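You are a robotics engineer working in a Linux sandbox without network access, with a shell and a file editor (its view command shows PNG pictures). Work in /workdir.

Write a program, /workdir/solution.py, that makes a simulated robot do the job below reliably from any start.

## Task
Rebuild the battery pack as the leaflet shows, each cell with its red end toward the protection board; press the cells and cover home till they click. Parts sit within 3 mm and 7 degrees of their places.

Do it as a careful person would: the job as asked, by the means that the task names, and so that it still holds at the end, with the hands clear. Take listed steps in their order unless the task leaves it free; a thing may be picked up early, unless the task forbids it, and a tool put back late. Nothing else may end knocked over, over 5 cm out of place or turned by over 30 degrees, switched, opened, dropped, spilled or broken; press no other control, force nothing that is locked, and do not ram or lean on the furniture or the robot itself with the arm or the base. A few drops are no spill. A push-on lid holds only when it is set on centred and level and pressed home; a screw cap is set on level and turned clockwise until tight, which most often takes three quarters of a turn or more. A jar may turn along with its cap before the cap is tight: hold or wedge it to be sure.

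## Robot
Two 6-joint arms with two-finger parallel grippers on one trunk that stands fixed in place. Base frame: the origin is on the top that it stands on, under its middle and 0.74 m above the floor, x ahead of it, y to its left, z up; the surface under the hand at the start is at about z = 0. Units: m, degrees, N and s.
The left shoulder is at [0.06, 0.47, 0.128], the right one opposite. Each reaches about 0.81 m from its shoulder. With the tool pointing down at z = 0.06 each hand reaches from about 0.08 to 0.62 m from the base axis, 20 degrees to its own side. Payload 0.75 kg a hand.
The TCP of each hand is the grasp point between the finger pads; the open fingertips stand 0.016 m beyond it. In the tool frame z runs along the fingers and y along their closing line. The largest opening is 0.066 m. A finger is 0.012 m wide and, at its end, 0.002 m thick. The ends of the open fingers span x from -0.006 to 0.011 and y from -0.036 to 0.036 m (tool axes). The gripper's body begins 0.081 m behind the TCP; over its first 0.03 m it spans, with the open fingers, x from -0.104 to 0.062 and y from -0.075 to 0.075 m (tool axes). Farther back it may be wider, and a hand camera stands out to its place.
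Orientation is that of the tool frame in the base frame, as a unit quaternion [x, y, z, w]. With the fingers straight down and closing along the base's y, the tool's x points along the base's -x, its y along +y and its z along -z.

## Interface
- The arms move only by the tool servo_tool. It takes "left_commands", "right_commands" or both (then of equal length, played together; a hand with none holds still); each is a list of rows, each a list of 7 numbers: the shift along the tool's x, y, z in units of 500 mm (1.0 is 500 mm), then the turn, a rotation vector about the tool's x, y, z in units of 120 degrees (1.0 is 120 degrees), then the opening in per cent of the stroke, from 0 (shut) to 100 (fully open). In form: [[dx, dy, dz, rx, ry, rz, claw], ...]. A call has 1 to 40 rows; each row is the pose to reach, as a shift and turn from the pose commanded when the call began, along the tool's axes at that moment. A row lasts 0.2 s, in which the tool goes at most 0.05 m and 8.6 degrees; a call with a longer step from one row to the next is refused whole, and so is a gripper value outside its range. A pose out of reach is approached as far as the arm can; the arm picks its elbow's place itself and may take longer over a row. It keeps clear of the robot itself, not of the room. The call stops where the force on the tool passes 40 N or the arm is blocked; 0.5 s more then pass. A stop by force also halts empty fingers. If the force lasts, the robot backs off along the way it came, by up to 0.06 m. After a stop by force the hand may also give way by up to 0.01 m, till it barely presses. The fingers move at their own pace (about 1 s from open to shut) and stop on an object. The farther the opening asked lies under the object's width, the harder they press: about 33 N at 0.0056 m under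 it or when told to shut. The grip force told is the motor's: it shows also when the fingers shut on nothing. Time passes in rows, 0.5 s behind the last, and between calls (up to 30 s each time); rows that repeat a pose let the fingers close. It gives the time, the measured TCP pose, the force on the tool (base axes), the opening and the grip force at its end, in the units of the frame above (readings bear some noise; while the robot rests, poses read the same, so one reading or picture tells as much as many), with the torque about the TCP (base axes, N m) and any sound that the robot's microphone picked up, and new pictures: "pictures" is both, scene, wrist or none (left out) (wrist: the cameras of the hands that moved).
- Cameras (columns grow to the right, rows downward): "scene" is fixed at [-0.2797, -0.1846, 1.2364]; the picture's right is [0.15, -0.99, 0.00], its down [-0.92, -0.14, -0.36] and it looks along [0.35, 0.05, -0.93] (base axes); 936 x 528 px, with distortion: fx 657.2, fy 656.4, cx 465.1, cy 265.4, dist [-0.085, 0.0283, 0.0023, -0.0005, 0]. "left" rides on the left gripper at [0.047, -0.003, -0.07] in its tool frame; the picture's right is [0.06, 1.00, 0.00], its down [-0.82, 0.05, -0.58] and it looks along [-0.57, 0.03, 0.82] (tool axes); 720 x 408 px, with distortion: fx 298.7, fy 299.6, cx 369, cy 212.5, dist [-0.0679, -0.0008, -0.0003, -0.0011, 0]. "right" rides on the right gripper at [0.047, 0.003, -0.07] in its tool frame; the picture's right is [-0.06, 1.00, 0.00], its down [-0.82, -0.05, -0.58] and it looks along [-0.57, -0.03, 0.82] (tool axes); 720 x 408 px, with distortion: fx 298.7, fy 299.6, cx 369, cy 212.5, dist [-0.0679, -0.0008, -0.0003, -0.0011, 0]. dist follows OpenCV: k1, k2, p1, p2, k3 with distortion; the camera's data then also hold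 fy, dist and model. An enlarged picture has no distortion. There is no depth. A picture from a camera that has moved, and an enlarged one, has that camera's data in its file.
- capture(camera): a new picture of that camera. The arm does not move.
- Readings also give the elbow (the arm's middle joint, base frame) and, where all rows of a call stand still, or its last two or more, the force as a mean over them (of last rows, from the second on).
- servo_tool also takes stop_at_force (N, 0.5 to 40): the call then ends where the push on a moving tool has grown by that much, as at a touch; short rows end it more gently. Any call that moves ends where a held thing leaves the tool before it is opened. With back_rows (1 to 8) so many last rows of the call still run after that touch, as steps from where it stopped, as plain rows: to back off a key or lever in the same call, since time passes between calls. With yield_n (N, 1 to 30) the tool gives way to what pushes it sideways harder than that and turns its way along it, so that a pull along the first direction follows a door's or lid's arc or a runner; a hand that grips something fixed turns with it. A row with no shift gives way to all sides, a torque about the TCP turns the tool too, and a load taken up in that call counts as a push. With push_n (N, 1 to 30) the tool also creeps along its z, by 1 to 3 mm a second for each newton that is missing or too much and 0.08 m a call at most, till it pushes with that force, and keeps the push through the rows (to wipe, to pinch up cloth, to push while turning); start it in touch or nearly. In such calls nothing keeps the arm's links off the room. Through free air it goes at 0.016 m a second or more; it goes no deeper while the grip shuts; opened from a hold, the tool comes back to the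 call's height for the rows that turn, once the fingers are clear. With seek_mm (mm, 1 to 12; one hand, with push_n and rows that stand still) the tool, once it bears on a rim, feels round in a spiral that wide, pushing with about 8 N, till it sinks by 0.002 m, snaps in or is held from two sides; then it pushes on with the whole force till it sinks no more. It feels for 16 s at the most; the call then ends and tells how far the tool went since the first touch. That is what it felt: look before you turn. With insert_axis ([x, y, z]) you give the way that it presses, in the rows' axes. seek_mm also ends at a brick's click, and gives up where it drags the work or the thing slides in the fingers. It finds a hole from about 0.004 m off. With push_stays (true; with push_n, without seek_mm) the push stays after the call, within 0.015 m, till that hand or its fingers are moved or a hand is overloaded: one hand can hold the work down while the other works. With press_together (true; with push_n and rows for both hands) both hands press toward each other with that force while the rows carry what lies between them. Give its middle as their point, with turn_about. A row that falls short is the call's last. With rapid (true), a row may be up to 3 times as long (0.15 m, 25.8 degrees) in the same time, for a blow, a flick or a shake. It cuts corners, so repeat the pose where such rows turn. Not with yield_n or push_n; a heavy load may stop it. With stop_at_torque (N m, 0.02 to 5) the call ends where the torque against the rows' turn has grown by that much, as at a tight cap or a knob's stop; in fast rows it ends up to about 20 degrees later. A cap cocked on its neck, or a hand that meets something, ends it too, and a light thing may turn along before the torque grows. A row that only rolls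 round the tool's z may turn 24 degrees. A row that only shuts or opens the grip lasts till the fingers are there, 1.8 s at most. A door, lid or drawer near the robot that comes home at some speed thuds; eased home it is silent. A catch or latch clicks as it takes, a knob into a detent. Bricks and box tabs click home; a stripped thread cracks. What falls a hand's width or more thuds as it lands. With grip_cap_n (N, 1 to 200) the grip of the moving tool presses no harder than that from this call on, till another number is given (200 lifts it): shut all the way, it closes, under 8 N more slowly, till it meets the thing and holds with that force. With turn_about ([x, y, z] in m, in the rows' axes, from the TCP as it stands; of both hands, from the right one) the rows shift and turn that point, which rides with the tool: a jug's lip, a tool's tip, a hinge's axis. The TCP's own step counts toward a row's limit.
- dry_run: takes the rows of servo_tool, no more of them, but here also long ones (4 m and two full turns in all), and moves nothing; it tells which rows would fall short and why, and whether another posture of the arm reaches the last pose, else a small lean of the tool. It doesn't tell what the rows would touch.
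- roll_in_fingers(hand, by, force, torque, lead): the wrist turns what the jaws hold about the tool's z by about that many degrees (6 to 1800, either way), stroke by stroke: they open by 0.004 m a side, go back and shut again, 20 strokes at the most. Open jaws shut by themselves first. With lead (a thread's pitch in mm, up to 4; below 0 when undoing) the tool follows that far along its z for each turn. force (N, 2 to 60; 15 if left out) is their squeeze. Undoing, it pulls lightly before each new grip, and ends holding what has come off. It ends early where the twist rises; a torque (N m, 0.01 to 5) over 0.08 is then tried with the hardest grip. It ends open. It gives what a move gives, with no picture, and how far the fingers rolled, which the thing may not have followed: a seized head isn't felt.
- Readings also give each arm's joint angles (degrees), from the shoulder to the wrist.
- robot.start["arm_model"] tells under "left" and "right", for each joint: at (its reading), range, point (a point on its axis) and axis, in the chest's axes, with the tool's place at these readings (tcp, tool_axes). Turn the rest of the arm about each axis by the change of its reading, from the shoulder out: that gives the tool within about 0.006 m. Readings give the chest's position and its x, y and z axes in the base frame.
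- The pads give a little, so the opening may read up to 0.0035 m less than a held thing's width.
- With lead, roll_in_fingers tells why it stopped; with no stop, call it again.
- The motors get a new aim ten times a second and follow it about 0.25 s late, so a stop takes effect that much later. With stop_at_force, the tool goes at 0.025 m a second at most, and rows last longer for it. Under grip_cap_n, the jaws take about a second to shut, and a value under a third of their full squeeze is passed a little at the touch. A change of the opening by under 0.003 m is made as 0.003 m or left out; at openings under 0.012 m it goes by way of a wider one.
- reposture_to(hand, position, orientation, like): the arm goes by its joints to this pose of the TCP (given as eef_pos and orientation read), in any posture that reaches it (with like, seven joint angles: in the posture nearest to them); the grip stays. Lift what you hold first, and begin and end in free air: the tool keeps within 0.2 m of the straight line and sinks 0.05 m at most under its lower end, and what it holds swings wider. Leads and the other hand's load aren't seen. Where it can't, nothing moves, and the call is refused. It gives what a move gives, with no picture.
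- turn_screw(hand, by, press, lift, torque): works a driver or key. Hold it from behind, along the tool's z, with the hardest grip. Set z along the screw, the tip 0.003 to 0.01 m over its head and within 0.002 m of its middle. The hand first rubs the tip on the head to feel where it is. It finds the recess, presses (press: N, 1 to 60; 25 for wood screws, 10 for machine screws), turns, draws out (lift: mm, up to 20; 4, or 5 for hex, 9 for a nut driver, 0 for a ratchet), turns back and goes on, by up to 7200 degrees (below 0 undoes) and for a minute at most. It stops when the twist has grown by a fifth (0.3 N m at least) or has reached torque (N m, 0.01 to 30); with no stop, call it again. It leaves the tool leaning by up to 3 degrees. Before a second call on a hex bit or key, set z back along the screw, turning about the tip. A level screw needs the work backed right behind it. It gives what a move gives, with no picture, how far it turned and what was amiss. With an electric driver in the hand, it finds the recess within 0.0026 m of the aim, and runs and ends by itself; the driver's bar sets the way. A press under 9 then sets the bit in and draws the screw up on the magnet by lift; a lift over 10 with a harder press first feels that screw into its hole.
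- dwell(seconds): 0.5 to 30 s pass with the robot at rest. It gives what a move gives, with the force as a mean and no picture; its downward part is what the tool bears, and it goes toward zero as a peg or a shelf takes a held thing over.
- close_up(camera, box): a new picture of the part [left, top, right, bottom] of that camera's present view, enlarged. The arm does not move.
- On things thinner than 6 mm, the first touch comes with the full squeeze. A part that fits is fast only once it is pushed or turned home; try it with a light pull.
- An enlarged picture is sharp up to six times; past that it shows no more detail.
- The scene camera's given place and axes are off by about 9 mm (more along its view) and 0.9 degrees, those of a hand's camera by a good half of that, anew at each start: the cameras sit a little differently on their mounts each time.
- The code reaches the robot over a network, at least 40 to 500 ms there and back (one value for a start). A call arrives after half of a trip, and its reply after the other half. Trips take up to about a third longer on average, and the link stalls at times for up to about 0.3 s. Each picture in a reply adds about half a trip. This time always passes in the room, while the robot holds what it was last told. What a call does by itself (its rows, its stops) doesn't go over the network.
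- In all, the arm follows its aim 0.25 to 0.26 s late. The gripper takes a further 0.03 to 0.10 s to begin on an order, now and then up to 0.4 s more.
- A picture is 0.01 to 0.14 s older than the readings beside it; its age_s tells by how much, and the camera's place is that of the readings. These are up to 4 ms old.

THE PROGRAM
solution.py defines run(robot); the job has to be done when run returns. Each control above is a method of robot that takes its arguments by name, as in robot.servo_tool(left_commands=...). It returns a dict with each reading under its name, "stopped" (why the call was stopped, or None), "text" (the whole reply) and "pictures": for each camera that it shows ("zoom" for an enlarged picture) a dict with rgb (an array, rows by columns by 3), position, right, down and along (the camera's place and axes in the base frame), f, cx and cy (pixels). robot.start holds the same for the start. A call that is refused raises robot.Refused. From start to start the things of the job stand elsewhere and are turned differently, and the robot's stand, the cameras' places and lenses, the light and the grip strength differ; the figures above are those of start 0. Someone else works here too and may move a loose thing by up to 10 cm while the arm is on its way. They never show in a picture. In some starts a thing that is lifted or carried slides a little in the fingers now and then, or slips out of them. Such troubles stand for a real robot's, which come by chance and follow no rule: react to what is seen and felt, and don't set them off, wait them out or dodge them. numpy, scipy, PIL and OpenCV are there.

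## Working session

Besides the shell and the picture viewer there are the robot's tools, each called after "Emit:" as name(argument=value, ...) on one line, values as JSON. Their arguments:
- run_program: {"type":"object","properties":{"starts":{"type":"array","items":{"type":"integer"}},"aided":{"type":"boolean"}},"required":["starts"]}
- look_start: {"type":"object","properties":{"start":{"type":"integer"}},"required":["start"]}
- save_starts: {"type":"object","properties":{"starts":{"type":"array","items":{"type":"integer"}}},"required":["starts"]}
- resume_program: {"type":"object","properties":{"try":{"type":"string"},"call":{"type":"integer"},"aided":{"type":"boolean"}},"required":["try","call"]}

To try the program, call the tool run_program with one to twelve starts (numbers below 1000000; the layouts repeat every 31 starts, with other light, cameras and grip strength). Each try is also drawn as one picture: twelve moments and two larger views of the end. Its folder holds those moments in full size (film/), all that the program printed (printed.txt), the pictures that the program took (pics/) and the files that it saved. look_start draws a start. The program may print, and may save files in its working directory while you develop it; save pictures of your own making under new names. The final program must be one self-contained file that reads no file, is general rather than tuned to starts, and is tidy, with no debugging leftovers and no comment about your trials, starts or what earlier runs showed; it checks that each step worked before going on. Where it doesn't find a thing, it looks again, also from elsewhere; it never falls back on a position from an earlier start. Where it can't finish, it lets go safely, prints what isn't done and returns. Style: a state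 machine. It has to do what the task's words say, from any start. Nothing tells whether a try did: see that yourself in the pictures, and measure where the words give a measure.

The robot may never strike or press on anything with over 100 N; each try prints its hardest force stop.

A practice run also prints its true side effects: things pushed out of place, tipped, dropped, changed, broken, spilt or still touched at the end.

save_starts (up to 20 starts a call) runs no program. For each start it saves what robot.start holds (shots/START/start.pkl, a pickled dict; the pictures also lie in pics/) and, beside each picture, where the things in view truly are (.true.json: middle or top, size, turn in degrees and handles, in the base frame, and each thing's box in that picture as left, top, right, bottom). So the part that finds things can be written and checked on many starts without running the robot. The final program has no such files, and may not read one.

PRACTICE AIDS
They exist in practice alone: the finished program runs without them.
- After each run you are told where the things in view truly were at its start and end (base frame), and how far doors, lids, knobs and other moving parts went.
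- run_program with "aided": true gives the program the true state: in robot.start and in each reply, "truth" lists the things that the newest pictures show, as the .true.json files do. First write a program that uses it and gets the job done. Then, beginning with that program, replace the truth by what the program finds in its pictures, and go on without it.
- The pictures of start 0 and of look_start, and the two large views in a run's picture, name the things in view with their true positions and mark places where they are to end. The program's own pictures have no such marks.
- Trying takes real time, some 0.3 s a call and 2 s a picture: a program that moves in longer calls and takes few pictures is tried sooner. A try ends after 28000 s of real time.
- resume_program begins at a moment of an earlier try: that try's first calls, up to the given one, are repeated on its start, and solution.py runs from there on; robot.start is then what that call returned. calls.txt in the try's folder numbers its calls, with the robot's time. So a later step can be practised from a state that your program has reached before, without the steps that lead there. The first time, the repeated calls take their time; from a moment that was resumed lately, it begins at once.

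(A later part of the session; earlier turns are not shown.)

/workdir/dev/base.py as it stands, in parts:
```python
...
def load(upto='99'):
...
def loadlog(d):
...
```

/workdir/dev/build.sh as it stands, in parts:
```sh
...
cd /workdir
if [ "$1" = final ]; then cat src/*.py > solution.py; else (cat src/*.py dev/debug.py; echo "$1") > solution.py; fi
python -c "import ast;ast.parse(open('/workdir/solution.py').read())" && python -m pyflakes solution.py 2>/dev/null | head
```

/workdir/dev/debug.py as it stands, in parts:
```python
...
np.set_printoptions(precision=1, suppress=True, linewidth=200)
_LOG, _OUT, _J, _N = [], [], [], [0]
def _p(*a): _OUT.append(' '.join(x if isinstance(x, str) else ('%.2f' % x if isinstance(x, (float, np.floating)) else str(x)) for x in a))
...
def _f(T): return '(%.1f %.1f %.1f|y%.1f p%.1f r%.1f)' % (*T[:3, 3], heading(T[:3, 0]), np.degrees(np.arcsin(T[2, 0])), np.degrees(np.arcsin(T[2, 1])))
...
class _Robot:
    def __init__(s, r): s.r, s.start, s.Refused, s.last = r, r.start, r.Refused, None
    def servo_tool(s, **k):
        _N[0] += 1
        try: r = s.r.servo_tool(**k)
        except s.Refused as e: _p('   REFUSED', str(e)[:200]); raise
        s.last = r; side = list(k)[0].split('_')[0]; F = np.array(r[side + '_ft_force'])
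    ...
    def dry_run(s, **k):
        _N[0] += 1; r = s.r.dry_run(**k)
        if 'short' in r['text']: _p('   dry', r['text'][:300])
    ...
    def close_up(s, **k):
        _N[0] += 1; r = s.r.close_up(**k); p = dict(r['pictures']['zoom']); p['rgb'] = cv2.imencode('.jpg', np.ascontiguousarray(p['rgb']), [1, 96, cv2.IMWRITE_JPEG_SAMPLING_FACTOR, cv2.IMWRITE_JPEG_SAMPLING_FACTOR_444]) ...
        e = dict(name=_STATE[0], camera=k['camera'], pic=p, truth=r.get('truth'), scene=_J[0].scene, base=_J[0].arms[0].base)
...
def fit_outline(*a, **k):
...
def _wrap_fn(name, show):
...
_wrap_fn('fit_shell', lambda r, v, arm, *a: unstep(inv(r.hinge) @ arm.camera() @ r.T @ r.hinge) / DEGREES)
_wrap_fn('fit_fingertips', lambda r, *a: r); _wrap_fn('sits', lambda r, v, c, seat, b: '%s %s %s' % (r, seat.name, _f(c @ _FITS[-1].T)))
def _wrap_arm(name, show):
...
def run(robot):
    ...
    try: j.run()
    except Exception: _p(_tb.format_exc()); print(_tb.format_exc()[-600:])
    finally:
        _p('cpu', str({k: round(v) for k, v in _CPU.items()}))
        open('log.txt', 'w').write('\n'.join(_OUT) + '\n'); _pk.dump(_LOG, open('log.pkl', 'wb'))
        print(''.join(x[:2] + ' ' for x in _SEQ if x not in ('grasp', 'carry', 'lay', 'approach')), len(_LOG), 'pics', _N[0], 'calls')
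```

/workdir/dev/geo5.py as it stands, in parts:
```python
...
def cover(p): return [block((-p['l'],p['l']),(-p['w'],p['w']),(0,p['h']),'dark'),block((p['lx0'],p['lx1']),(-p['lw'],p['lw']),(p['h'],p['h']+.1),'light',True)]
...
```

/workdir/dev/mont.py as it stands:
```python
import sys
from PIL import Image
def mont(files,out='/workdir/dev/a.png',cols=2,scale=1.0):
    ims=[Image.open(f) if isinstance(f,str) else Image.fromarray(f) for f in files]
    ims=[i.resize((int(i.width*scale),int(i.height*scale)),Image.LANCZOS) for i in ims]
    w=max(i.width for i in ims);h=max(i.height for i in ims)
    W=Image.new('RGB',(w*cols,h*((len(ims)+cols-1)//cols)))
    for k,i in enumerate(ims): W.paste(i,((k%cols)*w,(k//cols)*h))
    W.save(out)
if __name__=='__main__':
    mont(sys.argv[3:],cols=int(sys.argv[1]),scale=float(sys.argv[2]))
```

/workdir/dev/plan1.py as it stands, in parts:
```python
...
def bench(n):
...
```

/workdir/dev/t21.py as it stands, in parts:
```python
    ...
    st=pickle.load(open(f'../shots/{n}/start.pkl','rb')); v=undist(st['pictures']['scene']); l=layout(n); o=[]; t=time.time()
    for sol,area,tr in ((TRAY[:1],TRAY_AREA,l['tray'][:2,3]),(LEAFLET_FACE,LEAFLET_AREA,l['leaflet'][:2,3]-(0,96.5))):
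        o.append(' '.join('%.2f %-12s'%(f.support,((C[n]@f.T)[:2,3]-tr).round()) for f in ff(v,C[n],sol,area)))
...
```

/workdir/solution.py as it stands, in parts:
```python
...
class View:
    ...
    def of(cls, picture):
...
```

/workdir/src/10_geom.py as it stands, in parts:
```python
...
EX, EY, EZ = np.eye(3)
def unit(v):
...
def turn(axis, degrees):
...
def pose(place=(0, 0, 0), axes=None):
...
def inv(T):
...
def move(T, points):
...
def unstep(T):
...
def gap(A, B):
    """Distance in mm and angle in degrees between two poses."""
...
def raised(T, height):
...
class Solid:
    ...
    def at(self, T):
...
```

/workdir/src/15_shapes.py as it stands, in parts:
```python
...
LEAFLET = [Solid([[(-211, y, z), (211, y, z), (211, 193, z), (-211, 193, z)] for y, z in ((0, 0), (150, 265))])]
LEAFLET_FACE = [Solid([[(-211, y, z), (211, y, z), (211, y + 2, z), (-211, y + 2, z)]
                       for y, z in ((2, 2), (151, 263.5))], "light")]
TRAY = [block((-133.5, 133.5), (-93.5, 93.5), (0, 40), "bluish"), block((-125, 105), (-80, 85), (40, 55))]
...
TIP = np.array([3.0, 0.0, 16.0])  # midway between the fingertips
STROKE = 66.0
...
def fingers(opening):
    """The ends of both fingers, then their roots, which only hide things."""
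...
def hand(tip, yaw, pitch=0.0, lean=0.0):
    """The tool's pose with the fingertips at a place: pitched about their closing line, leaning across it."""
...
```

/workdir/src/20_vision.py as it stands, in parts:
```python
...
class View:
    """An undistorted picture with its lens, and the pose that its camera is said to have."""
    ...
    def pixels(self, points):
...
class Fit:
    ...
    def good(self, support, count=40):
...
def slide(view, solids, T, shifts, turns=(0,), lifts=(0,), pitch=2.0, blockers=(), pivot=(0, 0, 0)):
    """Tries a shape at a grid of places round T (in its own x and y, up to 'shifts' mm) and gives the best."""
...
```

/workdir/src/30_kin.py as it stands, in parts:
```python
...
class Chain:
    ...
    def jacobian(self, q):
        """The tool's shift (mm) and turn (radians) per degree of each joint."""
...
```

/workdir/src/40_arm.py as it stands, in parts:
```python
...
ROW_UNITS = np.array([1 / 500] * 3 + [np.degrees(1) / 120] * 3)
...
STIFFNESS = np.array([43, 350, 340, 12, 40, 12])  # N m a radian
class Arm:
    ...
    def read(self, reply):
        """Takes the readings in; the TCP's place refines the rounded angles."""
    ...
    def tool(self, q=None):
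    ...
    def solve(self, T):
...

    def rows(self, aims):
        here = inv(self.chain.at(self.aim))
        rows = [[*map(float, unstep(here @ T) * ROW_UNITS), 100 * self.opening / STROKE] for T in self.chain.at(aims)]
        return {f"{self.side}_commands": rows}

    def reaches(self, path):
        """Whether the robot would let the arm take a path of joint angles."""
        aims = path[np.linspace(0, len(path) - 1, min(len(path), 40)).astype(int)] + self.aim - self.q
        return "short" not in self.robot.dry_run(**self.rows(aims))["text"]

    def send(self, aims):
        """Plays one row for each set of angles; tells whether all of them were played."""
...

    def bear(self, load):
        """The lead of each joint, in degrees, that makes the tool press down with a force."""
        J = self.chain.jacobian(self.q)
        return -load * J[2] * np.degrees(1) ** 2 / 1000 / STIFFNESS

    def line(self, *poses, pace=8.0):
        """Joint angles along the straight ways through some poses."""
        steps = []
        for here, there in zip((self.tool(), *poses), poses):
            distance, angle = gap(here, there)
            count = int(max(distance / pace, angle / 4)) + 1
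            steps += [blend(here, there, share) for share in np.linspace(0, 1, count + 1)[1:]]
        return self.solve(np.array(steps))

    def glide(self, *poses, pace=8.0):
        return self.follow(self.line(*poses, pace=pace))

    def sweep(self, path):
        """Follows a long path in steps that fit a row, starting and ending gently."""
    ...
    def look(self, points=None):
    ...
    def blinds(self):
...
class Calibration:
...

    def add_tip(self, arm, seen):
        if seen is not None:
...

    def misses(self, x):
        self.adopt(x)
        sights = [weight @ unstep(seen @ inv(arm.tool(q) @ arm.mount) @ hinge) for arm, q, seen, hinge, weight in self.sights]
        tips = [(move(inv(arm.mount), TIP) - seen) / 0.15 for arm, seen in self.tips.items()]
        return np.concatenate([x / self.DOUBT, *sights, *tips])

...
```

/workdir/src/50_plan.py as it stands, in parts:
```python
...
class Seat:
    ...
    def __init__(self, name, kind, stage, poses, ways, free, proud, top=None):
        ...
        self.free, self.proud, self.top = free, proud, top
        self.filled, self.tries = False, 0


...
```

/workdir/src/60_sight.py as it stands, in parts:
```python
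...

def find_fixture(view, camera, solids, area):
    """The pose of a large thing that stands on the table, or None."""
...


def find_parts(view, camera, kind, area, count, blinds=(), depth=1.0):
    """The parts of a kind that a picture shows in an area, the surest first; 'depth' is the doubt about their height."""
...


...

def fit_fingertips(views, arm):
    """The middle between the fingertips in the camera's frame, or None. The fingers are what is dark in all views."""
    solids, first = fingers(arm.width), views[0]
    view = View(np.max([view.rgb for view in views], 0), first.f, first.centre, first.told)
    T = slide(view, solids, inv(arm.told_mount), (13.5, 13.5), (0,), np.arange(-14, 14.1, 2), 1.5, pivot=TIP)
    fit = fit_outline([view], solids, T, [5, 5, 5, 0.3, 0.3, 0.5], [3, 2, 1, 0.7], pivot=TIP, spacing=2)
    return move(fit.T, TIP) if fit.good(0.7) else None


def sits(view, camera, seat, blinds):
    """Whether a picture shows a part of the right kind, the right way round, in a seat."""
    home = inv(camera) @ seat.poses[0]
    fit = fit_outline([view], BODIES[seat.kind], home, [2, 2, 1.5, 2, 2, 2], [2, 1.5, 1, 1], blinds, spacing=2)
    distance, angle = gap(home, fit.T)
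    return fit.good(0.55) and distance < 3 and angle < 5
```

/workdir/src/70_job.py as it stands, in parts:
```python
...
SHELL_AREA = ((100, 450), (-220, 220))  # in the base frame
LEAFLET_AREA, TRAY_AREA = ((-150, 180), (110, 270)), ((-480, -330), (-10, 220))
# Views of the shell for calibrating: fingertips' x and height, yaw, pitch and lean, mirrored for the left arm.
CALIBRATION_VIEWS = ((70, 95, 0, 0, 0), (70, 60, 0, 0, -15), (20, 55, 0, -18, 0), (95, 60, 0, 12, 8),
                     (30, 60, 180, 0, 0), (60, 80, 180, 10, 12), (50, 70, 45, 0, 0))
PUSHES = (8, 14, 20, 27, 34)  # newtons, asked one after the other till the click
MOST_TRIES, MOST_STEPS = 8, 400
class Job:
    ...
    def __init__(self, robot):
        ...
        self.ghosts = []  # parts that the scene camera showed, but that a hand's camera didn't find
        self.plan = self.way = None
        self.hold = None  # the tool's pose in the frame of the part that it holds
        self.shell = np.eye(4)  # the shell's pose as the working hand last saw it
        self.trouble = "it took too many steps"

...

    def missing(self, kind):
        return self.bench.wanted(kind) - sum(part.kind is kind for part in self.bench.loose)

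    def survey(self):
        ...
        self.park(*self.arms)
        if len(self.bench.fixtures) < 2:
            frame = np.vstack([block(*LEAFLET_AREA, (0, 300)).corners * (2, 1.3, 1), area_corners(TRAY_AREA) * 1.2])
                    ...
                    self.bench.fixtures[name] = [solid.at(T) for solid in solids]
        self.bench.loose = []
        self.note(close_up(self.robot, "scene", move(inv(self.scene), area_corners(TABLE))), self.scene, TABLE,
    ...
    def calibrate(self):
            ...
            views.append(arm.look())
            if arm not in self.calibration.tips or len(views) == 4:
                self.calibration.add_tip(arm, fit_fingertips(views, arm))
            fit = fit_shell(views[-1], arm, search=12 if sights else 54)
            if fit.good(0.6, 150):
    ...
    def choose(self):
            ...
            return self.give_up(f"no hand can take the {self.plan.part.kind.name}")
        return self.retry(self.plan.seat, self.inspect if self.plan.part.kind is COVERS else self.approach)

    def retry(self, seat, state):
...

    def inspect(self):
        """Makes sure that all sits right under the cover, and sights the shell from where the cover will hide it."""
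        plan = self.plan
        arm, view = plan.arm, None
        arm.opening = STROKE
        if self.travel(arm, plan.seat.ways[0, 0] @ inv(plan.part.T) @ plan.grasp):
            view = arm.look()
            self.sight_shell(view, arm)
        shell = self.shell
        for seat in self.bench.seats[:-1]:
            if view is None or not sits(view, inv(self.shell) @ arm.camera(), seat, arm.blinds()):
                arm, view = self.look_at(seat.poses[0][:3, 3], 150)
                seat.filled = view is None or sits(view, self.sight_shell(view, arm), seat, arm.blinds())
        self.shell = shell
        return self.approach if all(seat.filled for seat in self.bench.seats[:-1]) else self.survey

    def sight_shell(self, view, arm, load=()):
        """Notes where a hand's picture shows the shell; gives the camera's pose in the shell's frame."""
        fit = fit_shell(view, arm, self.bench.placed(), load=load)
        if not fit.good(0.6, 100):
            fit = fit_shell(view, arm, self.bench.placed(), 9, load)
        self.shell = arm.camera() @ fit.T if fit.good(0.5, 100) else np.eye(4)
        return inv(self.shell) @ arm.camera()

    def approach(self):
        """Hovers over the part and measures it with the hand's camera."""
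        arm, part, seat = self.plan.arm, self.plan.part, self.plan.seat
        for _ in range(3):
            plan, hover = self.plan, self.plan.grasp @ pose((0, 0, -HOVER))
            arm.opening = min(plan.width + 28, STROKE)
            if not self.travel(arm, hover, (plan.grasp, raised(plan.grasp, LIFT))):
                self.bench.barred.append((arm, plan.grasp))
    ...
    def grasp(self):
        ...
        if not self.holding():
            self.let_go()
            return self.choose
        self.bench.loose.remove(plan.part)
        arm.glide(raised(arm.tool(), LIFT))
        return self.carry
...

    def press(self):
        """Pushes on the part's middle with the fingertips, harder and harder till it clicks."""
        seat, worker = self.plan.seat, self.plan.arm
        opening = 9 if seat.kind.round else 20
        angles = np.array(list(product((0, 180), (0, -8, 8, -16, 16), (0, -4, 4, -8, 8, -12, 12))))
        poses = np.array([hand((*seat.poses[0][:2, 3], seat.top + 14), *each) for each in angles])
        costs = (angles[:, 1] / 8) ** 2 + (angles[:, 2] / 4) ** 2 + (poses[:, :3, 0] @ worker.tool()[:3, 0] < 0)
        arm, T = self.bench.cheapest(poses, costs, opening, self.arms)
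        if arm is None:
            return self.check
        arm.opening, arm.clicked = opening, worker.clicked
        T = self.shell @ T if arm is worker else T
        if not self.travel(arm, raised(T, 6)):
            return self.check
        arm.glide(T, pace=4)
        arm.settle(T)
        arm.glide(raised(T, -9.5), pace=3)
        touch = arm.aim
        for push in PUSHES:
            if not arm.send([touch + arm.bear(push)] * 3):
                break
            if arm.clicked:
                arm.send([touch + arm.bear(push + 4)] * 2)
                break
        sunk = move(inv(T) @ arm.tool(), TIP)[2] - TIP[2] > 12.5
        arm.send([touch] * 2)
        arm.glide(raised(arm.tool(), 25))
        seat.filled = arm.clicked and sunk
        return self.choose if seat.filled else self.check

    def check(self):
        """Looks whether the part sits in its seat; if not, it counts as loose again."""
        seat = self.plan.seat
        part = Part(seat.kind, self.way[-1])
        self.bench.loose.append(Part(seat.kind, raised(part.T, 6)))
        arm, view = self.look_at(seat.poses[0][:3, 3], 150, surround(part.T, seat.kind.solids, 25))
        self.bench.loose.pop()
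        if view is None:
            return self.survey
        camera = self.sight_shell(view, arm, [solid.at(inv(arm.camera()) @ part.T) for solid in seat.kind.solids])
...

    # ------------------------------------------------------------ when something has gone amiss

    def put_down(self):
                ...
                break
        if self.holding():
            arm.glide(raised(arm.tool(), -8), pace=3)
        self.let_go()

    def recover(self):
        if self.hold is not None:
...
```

```bash
cd /workdir; python - <<'E'
def sub(p,old,new):
    s=open(p).read(); assert s.count(old)==1,(p,old,s.count(old)); open(p,'w').write(s.replace(old,new))
def between(p,a,b,new):
    s=open(p).read(); i=s.index(a); j=s.index(b,i) if b else len(s); open(p,'w').write(s[:i]+new+s[j:])
p='src/40_arm.py'
between(p,'    def rows(self','    def reaches','''    def rows(self, aims):
        here = inv(self.chain.at(self.aim))
        steps = np.array([unstep(here @ T) for T in self.chain.at(aims)])
        for last, this in zip(steps[:, 3:], steps[1:, 3:]):
            if (this - last) @ unit(this) > np.pi:  # a turn goes on past half a circle
                this -= 2 * np.pi * unit(this)
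        return {f"{self.side}_commands": [[*map(float, six * ROW_UNITS), 100 * self.opening / STROKE] for six in steps]}

''')
between(p,'    def bear(self','    def line(','''    def bear(self, load):
        """The lead of each joint, in degrees, that makes the tool press down with a force."""
        J = self.chain.jacobian(self.q)
        return -load * J[2] * np.degrees(1) ** 2 / 1000 / STIFFNESS

    def push(self, forces):
        """Presses down with one force after the other, up to the first after a click; gives the fingertips' lowest height."""
        touch, start = self.aim, self.tool()
        for force in forces:
            last = self.clicked
            sunk = self.solve(raised(start, (self.tool() - start)[2, 3])) - self.solve(start)
            if not self.send(np.linspace(self.aim, touch + sunk + self.bear(force), 3)[[1, 2, 2]]) or last:
                break
        lowest = move(self.tool(), TIP)[2]
        self.send(np.linspace(self.aim, touch, 4)[1:])
        return lowest

''')
between(p,'    def add_tip','    def misses','''    def add_tip(self, arm, fit):
        if fit.good(self.tips[arm].support if arm in self.tips else 0.6):
            self.tips[arm] = fit
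            self.solve()

''')
sub(p,"tips = [(move(inv(arm.mount), TIP) - seen) / 0.15 for arm, seen in self.tips.items()]","tips = [(move(inv(arm.mount), TIP) - move(fit.T, TIP)) / 0.15 for arm, fit in self.tips.items()]")
p='src/60_sight.py'
between(p,'def find_fixture','def find_parts','''def find_fixture(view, camera, solids, area, blinds=()):
    """The pose of a large thing that stands in an area of the table, or None."""
    T = inv(camera) @ pose((*np.mean(area, 1), 0))
    T = slide(view, solids, T, np.ptp(area, axis=1) / 2, np.arange(-9, 9.1, 1.5), pitch=3, blockers=blinds)
    fit = fit_outline([view], solids, T, [5, 5, 0.5, 0.1, 0.1, 2], [6, 4, 3], blinds, spacing=3)
    return camera @ fit.T if fit.good(0.42) else None


''')
between(p,'def fit_fingertips',None,'''def fit_fingertips(views, arm):
    """The fingers in the camera's frame. They are what stays dark in all of some pictures."""
    solids, first = fingers(arm.width), views[0]
    view = View(np.max([view.rgb for view in views], 0), first.f, first.centre, first.told)
    T = slide(view, solids, inv(arm.mount), (13.5, 13.5), (0,), np.arange(-14, 14.1, 2), 1.5, pivot=TIP)
    return fit_outline([view], solids, T, [5, 5, 5, 0.3, 0.3, 0.5], [3, 2, 1, 0.7], pivot=TIP, spacing=2)


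def find_seated(view, camera, seat, blinds):
    """The pose of a part that a picture shows in a seat, the right way round, or None."""
    fit = fit_outline([view], BODIES[seat.kind], inv(camera) @ seat.poses[0], [2, 2, 2, 2, 2, 2], [2, 1.5, 1, 1], blinds,
                      spacing=2)
    return camera @ fit.T if fit.good(0.6) else None
''')
p='src/50_plan.py'
sub(p,'''        self.filled, self.tries = False, 0
''','''        self.filled, self.clicked, self.tries, self.presses = False, False, 0, 0

    def holds(self, T, across=2.5, height=2.2, angle=4.5):
        """Whether a part at a pose, if any, lies in the seat."""
        if T is None:
            return False
        T = Part(self.kind, T).T
        shift = T[:3, 3] - self.poses[0][:3, 3]
        return np.hypot(*shift[:2]) < across and shift[2] < height and min(gap(T, home)[1] for home in self.poses) < angle
''')
p='src/70_job.py'
sub(p,'''LEAFLET_AREA, TRAY_AREA = ((-150, 180), (110, 270)), ((-480, -330), (-10, 220))
''','''# What else stands on the table: the shape that is looked for, the shape that is kept clear of, and where to look.
FIXTURES = {"leaflet": (LEAFLET_FACE, LEAFLET, ((-120, 150), (110, 230))), "tray": (TRAY[:1], TRAY, ((-470, -340), (10, 200)))}
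''')
sub(p,"PUSHES = (8, 14, 20, 27, 34)  # newtons, asked one after the other till the click","PUSHES = (9, 15, 21, 28, 35, 42)  # newtons, asked one after the other till the click")
between(p,'        if len(self.bench.fixtures) < 2:','        self.bench.loose = []','''        if len(self.bench.fixtures) < len(FIXTURES):
            frame = np.vstack([move(pose((*np.mean(area, 1), 0)), surround(np.eye(4), solids, 60))
                               for _, solids, area in FIXTURES.values()])
            self.note_fixtures(close_up(self.robot, "scene", move(inv(self.scene), frame)), self.scene)
''')
sub(p,'''    def missing(self, kind):''','''    def note_fixtures(self, view, camera, blinds=()):
        for name, (face, solids, area) in FIXTURES.items():
            T = None if name in self.bench.fixtures else find_fixture(view, camera, face, area, blinds)
            if T is not None:
                self.bench.fixtures[name] = [solid.at(T) for solid in solids]

    def missing(self, kind):''')
sub(p,'''            if arm not in self.calibration.tips or len(views) == 4:
                self.calibration.add_tip(arm, fit_fingertips(views, arm))
''','''            self.calibration.add_tip(arm, fit_fingertips(views, arm))
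''')
sub(p,'''        return self.retry(self.plan.seat, self.inspect if self.plan.part.kind is COVERS else self.approach)
''','''        closing = self.plan.part.kind is COVERS and floor(self.plan.part.T[:3, 3]) < 10
        return self.retry(self.plan.seat, self.inspect if closing else self.approach)
''')
between(p,'    def inspect(self)','    def sight_shell','''    def inspect(self):
        """Sights the shell from where the cover will hide it, and makes sure that all sits right under the cover."""
        plan, inside = self.plan, self.bench.seats[:-1]
        arm, view = plan.arm, None
        arm.opening = STROKE
        if self.travel(arm, plan.seat.ways[0, 0] @ inv(plan.part.T) @ plan.grasp):
            view = arm.look()
            self.sight_shell(view, arm)
        shell = self.shell
        for seat in inside if not self.inspected else ():
            if view is None or not seat.holds(find_seated(view, inv(self.shell) @ arm.camera(), seat, arm.blinds())):
                arm, view = self.look_at(seat.poses[0][:3, 3], 150)
                if view is not None and not seat.holds(find_seated(view, self.sight_shell(view, arm), seat, arm.blinds())):
                    seat.filled = seat.holds(self.examine(seat), 3, 3, 7)
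                    view = None
        self.shell, self.inspected = shell, all(seat.filled for seat in inside)
        return self.approach if self.inspected else self.survey

    def examine(self, seat):
        """Looks closely at a seat; gives the pose of a part that lies in it or nearly so, or None."""
        part = Part(seat.kind, raised(seat.poses[0], 4))
        self.bench.loose.append(part)
        arm, view = self.look_at(part.T[:3, 3], 150, surround(part.T, seat.kind.solids, 25))
        self.bench.loose.remove(part)
        if view is None:
            return None
        camera = self.sight_shell(view, arm, [solid.at(inv(arm.camera()) @ part.T) for solid in seat.kind.solids])
        T = find_seated(view, camera, seat, arm.blinds())
        return T if seat.holds(T) else refine_part(view, camera, part, arm.blinds())

''')
sub(p,'''        self.let_go()
        return self.check if seat.top is None else self.press
''','''        self.let_go()
        seat.clicked, seat.presses = arm.clicked, 0
        return self.check if seat.top is None else self.press
''')
between(p,'    def press(self)','    # ------------------------------------------------------------ when something','''    def press(self):
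        """Pushes on the part with the fingertips, harder and harder till it clicks: on its middle, then toward its ends."""
        seat, worker = self.plan.seat, self.plan.arm
        opening, reach = (9, 15) if seat.kind.round else (20, 70)
        spot = seat.poses[0][:2, 3] + ((0, -reach, reach)[seat.presses], 0)
        seat.presses += 1
        angles = np.array(list(product((0, 180), (0, -8, 8, -16, 16), (0, -4, 4, -8, 8, -12, 12))))
        poses = np.array([hand((*spot, seat.top + 14), *each) for each in angles])
        costs = (angles[:, 1] / 8) ** 2 + (angles[:, 2] / 4) ** 2 + (poses[:, :3, 0] @ worker.tool()[:3, 0] < 0)
        arm, T = self.bench.cheapest(poses, costs, opening, self.arms)
        if arm is None:
            return self.check
        arm.opening, arm.clicked = opening, seat.clicked
        T = self.shell @ T if arm is worker else T
        if not self.travel(arm, T):
            return self.check
        arm.settle(T, 1.0, 2.0)
        arm.glide(raised(T, -9.5), pace=3)
        sunk = arm.push(PUSHES) - move(T, TIP)[2] < -12
        arm.glide(raised(arm.tool(), 20))
        seat.clicked = arm.clicked
        seat.filled = seat.clicked and sunk
        return self.choose if seat.filled else self.check

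    def check(self):
        """Looks whether the part sits in its seat. If it nearly does it is pressed again, else it counts as loose."""
        seat = self.plan.seat
        T = self.examine(seat)
        seat.filled = seat.holds(T) and (seat.top is None or seat.clicked)
        if seat.filled:
            return self.choose
        if seat.top is not None and seat.presses < 3 and seat.holds(T, 4, 9, 9):
            return self.press
        if T is None:
            return self.survey
        self.bench.loose.append(Part(seat.kind, T))
        return self.choose

''')
sub(p,'''        if self.holding():
            arm.glide(raised(arm.tool(), -8), pace=3)
        self.let_go()
''','''        if self.holding():
            T = arm.tool() @ inv(self.hold)
            arm.glide(raised(arm.tool(), floor(T[:3, 3]) + self.plan.part.kind.rest - T[2, 3]), pace=4)
        self.let_go()
''')
sub(p,'''        self.plan = self.way = None
''','''        self.plan = self.way = None
        self.inspected = False
''')
p='dev/debug.py'
s=open(p).read()
s=s.replace("_wrap_fn('fit_fingertips', lambda r, *a: r); _wrap_fn('sits', lambda r, v, c, seat, b: '%s %s %s' % (r, seat.name, _f(c @ _FITS[-1].T)))","_wrap_fn('fit_fingertips', lambda r, *a: move(r.T, TIP)); _wrap_fn('find_seated', lambda r, v, c, seat, b: '%s %s %s' % (seat.holds(r), seat.name, _f(c @ _FITS[-1].T)))")
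s=s.replace("""    def servo_tool(s, **k):
        _N[0] += 1
        try: r = s.r.servo_tool(**k)""","""    def servo_tool(s, **k):
        _N[0] += 1
        if _N[0] > globals().get('MAX_CALLS', 520): raise RuntimeError('dev cap')
        try: t = _time.time(); r = s.r.servo_tool(**k); _T.append(('s', len(list(k.values())[0]), _time.time() - t, r['time']))""")
s=s.replace("_N[0] += 1; r = s.r.dry_run(**k)","_N[0] += 1; t = _time.time(); r = s.r.dry_run(**k); _T.append(('d', len(list(k.values())[0]), _time.time() - t, 0))")
s=s.replace("_N[0] += 1; r = s.r.close_up(**k);","_N[0] += 1; t = _time.time(); r = s.r.close_up(**k); _T.append((k['camera'], r['pictures']['zoom']['f'], _time.time() - t, 0));")
s=s.replace("_LOG, _OUT, _J, _N = [], [], [], [0]","_LOG, _OUT, _J, _N, _T = [], [], [], [0], []")
s=s.replace("_pk.dump(_LOG, open('log.pkl', 'wb'))","_pk.dump(_LOG, open('log.pkl', 'wb')); _pk.dump((t0, _time.time(), _T), open('time.pkl', 'wb'))")
s=s.replace("print(_tb.format_exc()[-600:])","print(_tb.format_exc()[-300:])")
open(p,'w').write(s)
E
sed -i 's/TRAY_AREA/FIXTURES["tray"][2]/;s/LEAFLET_AREA/FIXTURES["leaflet"][2]/' dev/t21.py; dev/build.sh; cat dev/plan1.py; python - <<'E'
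import pickle
st=pickle.load(open('/workdir/shots/2/start.pkl','rb')); print(st.keys()); print(st['arm_model']['right'])
E
```

```text
from base import *
from lay import layout
def bench(n):
    st=pickle.load(open(f'../shots/{n}/start.pkl','rb')); l=layout(n)
    arms=[Arm(type('R',(),dict(start=st))(),s) for s in ('right','left')]
    for a in arms: a.base=l['Bw']
    B=Bench(arms); lf=[t for t in l['raw'] if t['name']=='battery leaflet'][0]
    LT=l['Bw']@pose(np.r_[np.array(lf['centre'][:2])*1e3,0],turn(EZ,lf['yaw']))@pose((0,-96.5,0))
    B.fixtures=dict(leaflet=[s.at(LT) for s in LEAFLET],tray=[s.at(l['tray']@pose((0,0,-20))) for s in TRAY])
    def lift(T,kind):
        T=T.copy(); 
        if kind is CELLS and 9.5<T[2,3]<13.9: T[2,3]=14
        if kind is PCBS and 1<T[2,3]<5: T[2,3]=5
        return Part(kind,T)
    B.loose=[lift(T,CELLS) for T in l['cells']]+[lift(l['board'],PCBS),Part(COVERS,l['cover'])]
    return B
if __name__=='__main__':
  for n in map(int,sys.argv[1:]) if len(sys.argv)>1 else range(31):
    B=bench(n); t0=time.time(); out=[]
    while not all(s.filled for s in B.seats):
        p=B.plans()[0]; g=inv(p.part.T)@p.grasp
        out.append('%s%.0f/t%.0f'%(p.arm.side[0],p.cost,tilt(p.grasp))+('(%.0f,%.0f z%.1f)'%(*p.part.T[:2,3],move(g,TIP)@g[:3,2]) if p.cost>6 else ''))
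        B.loose.remove(p.part); p.seat.filled=True
    print(n,'%.1fs'%(time.time()-t0),*out)
dict_keys(['stopped', 'text', 'time', 'left_eef_pos', 'left_orientation', 'left_ft_force', 'left_moment', 'left_gripper_width', 'left_finger_force', 'left_joint angles', 'left_elbow', 'right_eef_pos', 'right_orientation', 'right_ft_force', 'right_moment', 'right_gripper_width', 'right_finger_force', 'right_joint angles', 'right_elbow', 'chest position', 'chest axes', 'pictures', 'arm_model'])
{'at': [40.07, 4.96, 0.0, 86.11, 0.05, 90.06, 39.7], 'range': [[-175.0, 175.0], [-104.0, 70.0], [0.0, 0.0], [2.0, 178.0], [-175.0, 175.0], [-105.0, 126.0], [-175.0, 175.0]], 'point': [[0.06, -0.47, -0.048], [0.06, -0.47, 0.0], [0.06, -0.47, 0.0], [0.1252, -0.4151, 0.2938], [0.2783, -0.2864, 0.29], [0.3548, -0.222, 0.2882], [0.3531, -0.2233, 0.1834]], 'axis': [[0.0, 0.0, 1.0], [-0.6437, 0.7653, 0.0], [0.0, 0.0, 0.0], [-0.6437, 0.7653, 0.0], [0.7651, 0.6436, -0.0187], [-0.6437, 0.7653, 0.0008], [-0.0157, -0.0121, -0.9998]], 'slides': [False, False, False, False, False, False, False], 'tcp': [0.3517, -0.2244, 0.0885], 'tool_axes': [[-0.9999, -0.0056, 0.0149], [-0.0058, 0.9999, -0.012], [-0.0149, -0.0121, -0.9998]]}
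```

Emit:
run_program(starts=[0,13])

```text
start 0: the program ran to its end; ended at 704 s after 487 calls; force stops 0; side effects: none; picture: runs/015_start0/film.png
truly, at the start (base frame, m): green protection board middle [0.252, -0.32, 0.01], turned -17.0 degrees; green cell middle [0.073, 0.076, 0.009], turned 100.0 degrees; green cell middle [0.151, 0.0, 0.015], turned 90.0 degrees; green cell middle [0.118, -0.096, 0.014], turned -117.0 degrees; green cell middle [0.026, -0.185, 0.009], turned 71.0 degrees; green cell middle [0.233, 0.13, 0.015], turned 90.0 degrees; green cell middle [0.308, 0.13, 0.015], turned -90.0 degrees; battery cover middle [0.321, -0.07, 0.014], turned -90.0 degrees; battery shell middle [0.233, -0.05, 0.019], turned -90.0 degrees; beige kit board middle [0.233, -0.05, 0.006], turned -90.0 degrees; battery leaflet middle [0.482, -0.051, 0.133], turned -93.0 degrees; grey tray middle [0.338, 0.325, 0.02], turned -90.0 degrees; yellow cloth middle [0.346, 0.346, 0.023], its own corners [[0.367, 0.235, 0.005], [0.377, 0.349, 0.005], [0.267, 0.422, 0.005], [0.401, 0.314, 0.005]], 21% lying open
truly, at the end (base frame, m): green protection board middle [0.233, -0.154, 0.028], turned -89.0 degrees; green cell middle [0.248, -0.037, 0.026], turned -89.0 degrees; green cell middle [0.248, 0.032, 0.026], turned -90.0 degrees; battery cover middle [0.233, -0.05, 0.029], turned -90.0 degrees; yellow cloth middle [0.346, 0.346, 0.023], its own corners [[0.367, 0.235, 0.005], [0.377, 0.349, 0.005], [0.267, 0.422, 0.005], [0.401, 0.314, 0.005]], 21% lying open; grey tray middle [0.338, 0.325, 0.02], turned -90.0 degrees
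The pack is assembled.
be su ca ca se ch ch ch ch ch ch ch ch ch ch ch ch ch ch ch ch ch pr ch pr ch pr ch pr ch pr ch pr ch in pr ch fi  56 pics 487 calls

start 13: the program ran to its end; ended at 791 s after 504 calls; force stops 0; side effects: none; picture: runs/015_start13/film.png
truly, at the start (base frame, m): green protection board middle [0.2, -0.231, 0.013], turned 146.0 degrees; green cell middle [0.201, 0.131, 0.015], turned 83.0 degrees; green cell middle [0.201, 0.05, 0.015], turned 90.0 degrees; green cell middle [0.116, 0.033, 0.009], turned -101.0 degrees; green cell middle [0.148, -0.168, 0.013], turned -176.0 degrees; green cell middle [0.279, 0.232, 0.009], turned 174.0 degrees; green cell middle [0.358, 0.18, 0.015], turned -90.0 degrees; battery cover middle [0.371, -0.02, 0.014], turned -90.0 degrees; battery shell middle [0.283, 0.0, 0.019], turned -90.0 degrees; beige kit board middle [0.283, 0.0, 0.006], turned -90.0 degrees; battery leaflet middle [0.529, -0.049, 0.133], turned -93.0 degrees; grey tray middle [0.388, 0.375, 0.02], turned -90.0 degrees; yellow cloth middle [0.396, 0.397, 0.023], its own corners [[0.417, 0.285, 0.005], [0.427, 0.399, 0.005], [0.317, 0.472, 0.005], [0.451, 0.364, 0.005]], 21% lying open
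truly, at the end (base frame, m): green protection board middle [0.283, -0.104, 0.028], turned 90.0 degrees; green cell middle [0.268, 0.082, 0.026], turned -90.0 degrees; green cell middle [0.298, -0.056, 0.026], turned -91.0 degrees; battery cover middle [0.283, 0.0, 0.029], turned -90.0 degrees; yellow cloth middle [0.396, 0.398, 0.023], its own corners [[0.416, 0.287, 0.005], [0.427, 0.401, 0.005], [0.317, 0.474, 0.005], [0.451, 0.365, 0.005]], 21% lying open; grey tray middle [0.388, 0.377, 0.02], turned -90.0 degrees
The pack is assembled.
be su ca ca se ch ch ch pr ch pr ch pr ch pr ch pr ch pr ch ch pr ch pr ch in re su se ch in pr ch fi  47 pics 504 calls
```

```bash
cd /workdir; ls -la --time-style=full-iso runs/01[56]*/ | grep -E "log.txt|film.png|solution"; cat > dev/tm.py <<'E'
import pickle,sys,glob,numpy as np
for r in sys.argv[1:]:
    t0,t1,T=pickle.load(open(glob.glob('/workdir/runs/%03d_*'%int(r))[0]+'/time.pkl','rb'))
    print(r,t0,t1,t1-t0)
    for k in sorted({t[0] for t in T}):
        a=np.array([t[1:3] for t in T if t[0]==k]); print(' ',k,len(a),'sum %.0f mean %.2f'%(a[:,1].sum(),a[:,1].mean()),np.polyfit(a[:,0],a[:,1],1).round(4) if len(a)>3 else '')
E
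python dev/tm.py 15 16
```

```text
-rw-r--r--  1 agent agent 1253171 1970-01-01 00:00:00.000000000 +0000 film.png
-rw-r--r--  1 agent agent   28407 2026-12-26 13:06:13.376736739 +0000 log.txt
-rw-r--r--  1 agent agent   84488 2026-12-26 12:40:19.433370843 +0000 solution.py
-rw-r--r--  1 agent agent 1337053 1970-01-01 00:00:00.000000000 +0000 film.png
-rw-r--r--  1 agent agent   25312 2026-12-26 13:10:27.150262592 +0000 log.txt
-rw-r--r--  1 agent agent   84488 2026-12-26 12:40:18.755196828 +0000 solution.py
15 1798288820.4736972 1798290373.3831458 1552.9094486236572
  d 60 sum 50 mean 0.83 [0.0103 0.4132]
  left 12 sum 24 mean 1.98 [2.0000e-04 1.9057e+00]
  right 41 sum 70 mean 1.71 [-4.0000e-04  1.9146e+00]
  s 371 sum 1372 mean 3.70 [0.2829 2.2207]
  scene 3 sum 8 mean 2.63 /workdir/dev/tm.py:6: RankWarning: Polyfit may be poorly conditioned
  a=np.array([t[1:3] for t in T if t[0]==k]); print(' ',k,len(a),'sum %.0f mean %.2f'%(a[:,1].sum(),a[:,1].mean()),np.polyfit(a[:,0],a[:,1],1).round(4) if len(a)>3 else '')
Traceback (most recent call last):
  File "/workdir/dev/tm.py", line 3, in <module>
    t0,t1,T=pickle.load(open(glob.glob('/workdir/runs/%03d_*'%int(r))[0]+'/time.pkl','rb'))
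                             ~~~~~~~~~~~~~~~~~~~~~~~~~~~~~~~~~~~~~~~~^^^
IndexError: list index out of range
```

```bash
cd /workdir; cut -c1-150 runs/015_start0/log.txt | sed -n '20,200p'
```

```text
   fit_fingertips [ -1.1 -15.4 105.4] 1.00/143
   fit_shell [-0.4  0.   0.4 -0.2  0.4  0. ] 0.94/768
   pic 6 right f228
   fit_fingertips [ -1.1 -15.4 105.4] 1.00/143
   fit_shell [-1.2 -0.7  0.8  0.4 -0.2  0.1] 0.94/451
   pic 7 right f228
   fit_fingertips [ -1.1 -15.4 105.4] 1.00/143
   fit_shell [-1.4  0.3  0.1 -0.   0.2 -0. ] 0.89/501
   x [ 7.   6.3  0.  -0.  -0.   0.3 -0.6  0.1 -0.4 -1.  -0.3  2.1  0.3  2.3 -9.   0.   0.1  0.2  0.   0.   0.   0.   0.   0.   0.   0.   0.   0.   0. 
> calibrate call 22
   pic 8 left f228
   fit_fingertips [  1.4 -18.4 106.2] 0.96/138
   fit_shell [  8.8 -13.4   0.8   0.1  -2.2  -1.1] 0.96/545
   pic 9 left f228
   fit_fingertips [  1.4 -18.5 106.2] 0.99/140
   fit_shell [-1.  -1.  -1.   1.1 -0.8 -0.1] 0.92/563
   pic 10 left f228
   fit_fingertips [  1.4 -18.5 106.1] 1.00/141
   fit_shell [ 0.1 -0.2  1.   0.  -0.5 -0. ] 0.95/710
   pic 11 left f228
   fit_fingertips [  1.4 -18.6 106. ] 1.00/141
   fit_shell [ 0.6 -0.2  0.2 -0.  -0.2  0.2] 0.95/455
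   pic 12 left f228
   fit_fingertips [  1.4 -18.5 105.9] 1.00/141
   fit_shell [ 1.9  0.   0.3 -0.7 -0.5 -0.1] 0.92/486
   x [ 19.    7.6   0.2   0.   -0.   -1.1   0.8   0.1  -0.4  -1.   -0.3   2.2   0.4   2.3  -9.    0.    0.1   0.2  -0.8  -0.    0.3   0.3   1.9   1.6 
> search call 41
   pic 13 left f228
   loose ce(135.5 -206.6 9.1|y161.0 p0.0 r0.0) ce(46.9 -114.8 14.1|y-26.3 p0.0 r-0.0) ce(-180.2 76.0 14.1|y-0.3 p-0.0 r-0.0) ce(-180.2 0.6 14.1|y-179.
> choose call 45
   plan protection board right 0.02 (270.3 19.6 -0.0|y162.8 p-0.0 r0.0) (270.3 19.6 9.0|t0) try 1
> approach call 45
   pic 14 right f689
   refine_part (269.2 18.9 -0.2|y163.3 p0.1 r0.9) 0.88/353
   plan right 0.11 (269.2 19.0 8.8|t1)
> grasp call 50
      glide True (268.6 20.1 29.9|t1) [-0.8  0.8  1.1] [0.8 1.  2.2]
      settle True [ 0.  -0.2 -0.4] 0.49
      glide True (267.6 21.1 10.6|t1) [-1.7  2.1  1.8] [2.3 0.1 2.6]
      settle True [-0.1  0.1  0.3] 0.47
      grip True 0 7.80 (269.4 18.7 8.9|t1)
      glide True (270.7 16.3 53.6|t1) [ 1.3 -2.4 -0.3] [ 0.5 -0.2 -3.9]
   width 7.80 held (2.7 -0.0 25.1|y179.7 p-0.1 r-0.3)
> carry call 58
   pic 15 right f430
   refine_held (3.2 0.1 24.4|y-179.1 p1.0 r0.8) 0.80/148
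   fit_shell [ 0.1 -0.5  0.4  0.5 -0.1  0. ] 0.94/597
   pic 16 right f433
   refine_held (3.0 0.0 24.8|y-179.1 p0.4 r0.9) 0.91/148
   fit_shell [-0.3  0.6  0.4 -0.3  0.4  0. ] 0.93/662
> lay call 66
      glide True (102.8 -0.6 38.4|t1) [-1.5 -1.2 -0.2] [-0.4  0.8  2.2]
      settle True [-0.4 -0.3 -0.5] 0.43
      glide True (104.9 1.1 36.0|t1) [0.6 0.5 0.4] [0.7 0.  2.4]
      settle True [-0.1 -0.1 -1.2] 0.33
      glide True (103.7 0.3 26.7|t1) [-0.4 -0.3  2. ] [0.5 0.3 5.5]
      grip True 16.70 16.70 (103.5 -0.2 26.8|t1)
      glide True (104.9 -0.7 54.9|t1) [ 1.3 -0.5 -1.9] [ 0.6  0.2 -2.9]
> check call 75
   pic 17 right f686
   fit_shell [ 0.2  0.2  0.2 -0.1  0.5 -0. ] 0.94/764
   find_seated False protection board (103.8 -0.1 17.0|y-89.6 p-0.5 r-5.4) 0.82/523
   refine_part (103.9 -0.1 16.5|y-89.6 p-0.3 r-5.5) 0.83/348
> choose call 78
   plan protection board right 2.14 (103.9 -0.1 16.5|y-89.6 p-0.3 r-5.5) (104.7 -0.1 25.5|t6) try 2
> approach call 78
   pic 18 right f969
   refine_part (104.8 0.0 18.1|y-89.6 p-0.6 r2.8) 0.76/476
   plan right 2.70 (104.4 -0.1 27.0|t5)
> grasp call 81
      glide True (103.4 2.1 48.7|t6) [-2.8  2.3  1.7] [0.2 1.5 2.6]
      settle True [-0.1 -0.1  1.3] 0.49
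      glide True (104.5 -0.3 27.3|t5) [ 0.1 -0.2  0.2] [-0.2  1.4  3.4]
      settle True [ 0.1 -0.2  0.2] 0.26
      grip True 0 20.80 (105.2 -0.5 26.6|t5)
      glide True (107.4 -1.0 70.6|t5) [ 2.2 -0.5 -1. ] [ 0.2  0.6 -3.8]
   width 20.80 held (2.6 0.0 24.5|y-89.9 p0.4 r-7.9)
> carry call 87
   pic 19 right f591
   refine_held (2.7 0.1 24.1|y-89.6 p0.0 r-8.1) 1.00/217
   fit_shell [ 0.2  0.2  0.3 -0.1 -0.  -0.1] 0.99/410
> lay call 90
      glide True (105.6 0.2 37.3|t8) [ 0.4  0.1 -0.6] [0.  1.3 2.2]
      settle True [ 0.4  0.1 -0.6] 0.10
      glide True (105.3 0.6 35.8|t8) [0.  0.5 0.8] [ 2.  -0.2  2.6]
      settle True [0.  0.5 0.8] 0.28
      glide True (105.1 0.1 26.8|t8) [-0.1  0.1  2.8] [-2.9 -4.1  9.8]
      grip True 29.00 28.90 (104.6 -0.3 27.0|t8)
      glide True (106.8 -0.7 52.6|t8) [ 2.2 -0.4 -4.3] [ 0.7 -0.8 -3.3]
> check call 95
   pic 20 right f681
   fit_shell [ 0.7  0.3  0.  -0.   0.4 -0.1] 0.95/764
   find_seated False protection board (103.8 0.5 16.9|y-89.8 p-0.4 r-5.3) 0.83/520
   refine_part (103.8 0.5 16.8|y-89.9 p-0.3 r-5.3) 0.83/346
> choose call 98
   plan protection board right 2.13 (103.8 0.5 16.8|y-89.9 p-0.3 r-5.3) (104.6 0.4 25.8|t5) try 3
> approach call 98
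   pic 21 right f973
   refine_part (104.7 0.5 17.9|y-89.9 p-0.5 r2.6) 0.75/475
   plan right 2.67 (104.3 0.4 26.9|t5)
> grasp call 101
      glide True (102.9 1.4 48.9|t6) [-3.2  1.2  2.1] [1.5 0.9 1.7]
      settle True [0.4 0.5 0.8] 0.41
      glide True (104.7 0.9 27.6|t5) [0.4 0.5 0.7] [ 0.6 -1.3  2.2]
      settle True [0.4 0.5 0.7] 0.32
      grip True 0 20.80 (104.4 0.0 27.2|t5)
      glide True (106.2 -0.9 70.8|t5) [ 1.8 -0.9 -1.4] [ 0.8  1.  -3.3]
   width 20.80 held (1.9 -0.0 25.2|y-90.1 p-0.1 r-7.9)
> carry call 107
   pic 22 right f593
   refine_held (2.1 0.1 24.8|y-89.3 p-0.3 r-7.9) 0.98/209
   fit_shell [ 0.1 -0.   0.2  0.  -0.1 -0. ] 1.00/396
> lay call 110
      glide True (104.3 0.7 39.9|t8) [-0.4  0.9  1.3] [ 1.  -0.2  1.3]
      settle True [ 0.1 -0.2 -0.2] 0.28
      glide True (104.6 -0.5 36.1|t8) [-0.1 -0.3  0.5] [-0.2  1.7  2.3]
      settle True [-0.1 -0.3  0.5] 0.22
      glide True (104.5 0.2 27.2|t8) [-0.1  0.3  2.6] [-1.7 -1.8 12.4]
      grip True 29.00 28.90 (104.0 -0.4 27.4|t8)
      glide True (107.5 -0.0 52.0|t8) [ 3.5  0.4 -5.4] [ 0.8  0.1 -2.4]
> check call 116
   pic 23 right f689
   fit_shell [ 0.3  0.3 -0.  -0.   0.3 -0.1] 0.94/763
   find_seated False protection board (103.8 0.5 17.0|y-89.9 p-0.4 r-5.2) 0.83/524
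   refine_part (103.8 0.5 16.9|y-90.0 p-0.3 r-5.3) 0.83/350
> choose call 119
   plan protection board right 2.12 (103.8 0.5 16.9|y-90.0 p-0.3 r-5.3) (104.6 0.4 25.9|t5) try 4
> approach call 119
   pic 24 right f992
   refine_part (104.3 0.7 18.1|y-89.8 p-0.6 r2.6) 0.75/481
   plan right 2.68 (103.9 0.6 27.1|t5)
> grasp call 122
      glide True (103.9 2.7 48.7|t6) [-1.9  2.2  1.7] [0.4 0.3 2.3]
      settle True [-0.4 -0.5 -1.1] 0.41
      glide True (103.7 -0.8 27.5|t5) [-0.3 -1.4  0.4] [0.4 0.4 2.2]
      settle True [ 1.1  0.7 -0.4] 0.93
      grip True 0 20.80 (105.5 0.3 26.6|t5)
      glide True (107.2 0.5 69.9|t5) [ 1.6  0.2 -1.7] [ 0.   0.8 -3.1]
   width 20.80 held (3.4 -0.0 24.6|y-90.6 p0.4 r-7.7)
> carry call 128
   pic 25 right f580
   refine_held (3.2 0.1 24.2|y-89.3 p-0.8 r-8.2) 0.91/241
   fit_shell [ 0.  -0.   0.2 -0.  -0.1 -0.1] 1.00/397
> lay call 131
      glide True (106.9 1.6 37.5|t8) [ 1.3  1.9 -0.2] [0.9 0.1 1.3]
      settle True [ 0.1 -0.1 -0.3] 0.43
      glide True (105.0 0.7 35.3|t8) [-0.6  1.   0.5] [-2.4 -2.3  0.4]
      settle False [-0.9 -0.2  1.6] 0.43
      glide True (105.6 0.4 26.7|t8) [0.  0.7 2.9] [-0.8 -0.1 13.4]
      grip True 29.00 28.90 (105.8 0.7 26.7|t8)
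      glide True (106.9 0.3 52.3|t8) [ 1.1 -0.4 -4.4] [ 0.5 -0.6 -3.6]
> check call 143
   pic 26 right f679
   fit_shell [ 0.3  0.2  0.1 -0.1  0.5 -0.1] 0.94/762
   find_seated False protection board (103.9 0.5 17.1|y-89.6 p-0.5 r-5.2) 0.82/519
   refine_part (103.9 0.5 17.0|y-89.6 p-0.4 r-5.1) 0.83/345
> choose call 146
   plan protection board right 2.12 (103.9 0.5 17.0|y-89.6 p-0.4 r-5.1) (104.7 0.4 26.0|t5) try 5
> approach call 146
   pic 27 right f993
   refine_part (104.4 0.9 17.8|y-89.5 p-0.5 r2.5) 0.76/478
   plan right 2.65 (104.0 0.8 26.8|t5)
> grasp call 149
      glide True (104.5 1.2 49.1|t6) [-1.4  0.5  2.3] [0.5 0.4 2.3]
      settle True [ 0.1 -0.3 -0.6] 0.62
      glide True (103.5 0.5 27.3|t5) [-0.5 -0.3  0.5] [0.6 0.7 2. ]
      settle True [-0.5 -0.3  0.5] 0.22
      grip True 0 20.80 (103.3 -0.0 27.0|t5)
      glide True (105.4 -0.8 69.1|t5) [ 2.1 -0.8 -2.9] [ 0.6 -0.2 -3.6]
   width 20.80 held (1.1 0.0 25.0|y-90.0 p0.2 r-7.9)
> carry call 154
   pic 28 right f599
   refine_held (1.3 0.2 24.0|y-89.8 p-0.0 r-8.5) 0.96/194
   fit_shell [ 0.1  0.1  0.2 -0.  -0.1 -0.1] 0.99/378
> lay call 157
      glide True (104.0 0.3 39.0|t9) [0.3 0.4 1.1] [-0.3  0.2  2.5]
      settle True [ 0.4  0.  -0.6] 0.12
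      glide True (103.0 0.7 36.5|t9) [-0.7  0.9  1.5] [0.6 0.2 2.1]
      settle True [-0.   0.6 -0.6] 0.21
      glide True (103.6 -0.0 27.1|t8) [-0.1  0.1  3.1] [-0.5 -2.   9.5]
      grip True 29.00 28.90 (103.2 -0.6 27.3|t8)
```

```bash
cd /workdir/dev; sed -i 's#glob.glob(./workdir/runs/%03d_\*.%int(d))\[0\] if str(d).isdigit() else d#glob.glob("/workdir/runs/%03d_start%s"%(int(str(d).split(":")[0]),(str(d).split(":")+["*"])[1]))[0]#' base.py; tail -7 base.py; cat > t22.py <<'E'
from base import *
L=loadlog('15:0'); ims=[]
for i in (14,16,17,18,19):
    e=L[i]; v=View.of(e['pic']); cam=e['tool']@e['mount']
    P=e['tool']@inv(e['hold']) if e['hold'] is not None else e['part'][1] if i!=17 else pose((104.2,0,18.5),turn(EZ,-90))
    c=v.pixels(move(inv(cam)@P,(0,0,8))).astype(int); r=int(32*v.f/np.linalg.norm((inv(cam)@P)[:3,3]))
    im=cv2.getRectSubPix(v.rgb,(2*r,2*r),tuple(map(float,c))); ims.append(cv2.resize((255*(im/255)**.7).astype(np.uint8),(600,600),interpolation=cv2.INTER_CUBIC))
mont(ims,cols=3)
E
python t22.py
```

```text
    q=dict(p); q['rgb']=cv2.undistort(np.ascontiguousarray(p['rgb']),K,np.array(p['dist']),None,K2); return View.of(q)
def loadlog(d):
    d=glob.glob("/workdir/runs/%03d_start%s"%(int(str(d).split(":")[0]),(str(d).split(":")+["*"])[1]))[0]
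    L=pickle.load(open(d+'/log.pkl','rb'))
    for e in L:
        if e['pic']['rgb'].ndim<3: e['pic']['rgb']=cv2.imdecode(e['pic']['rgb'],1)
    return L
```

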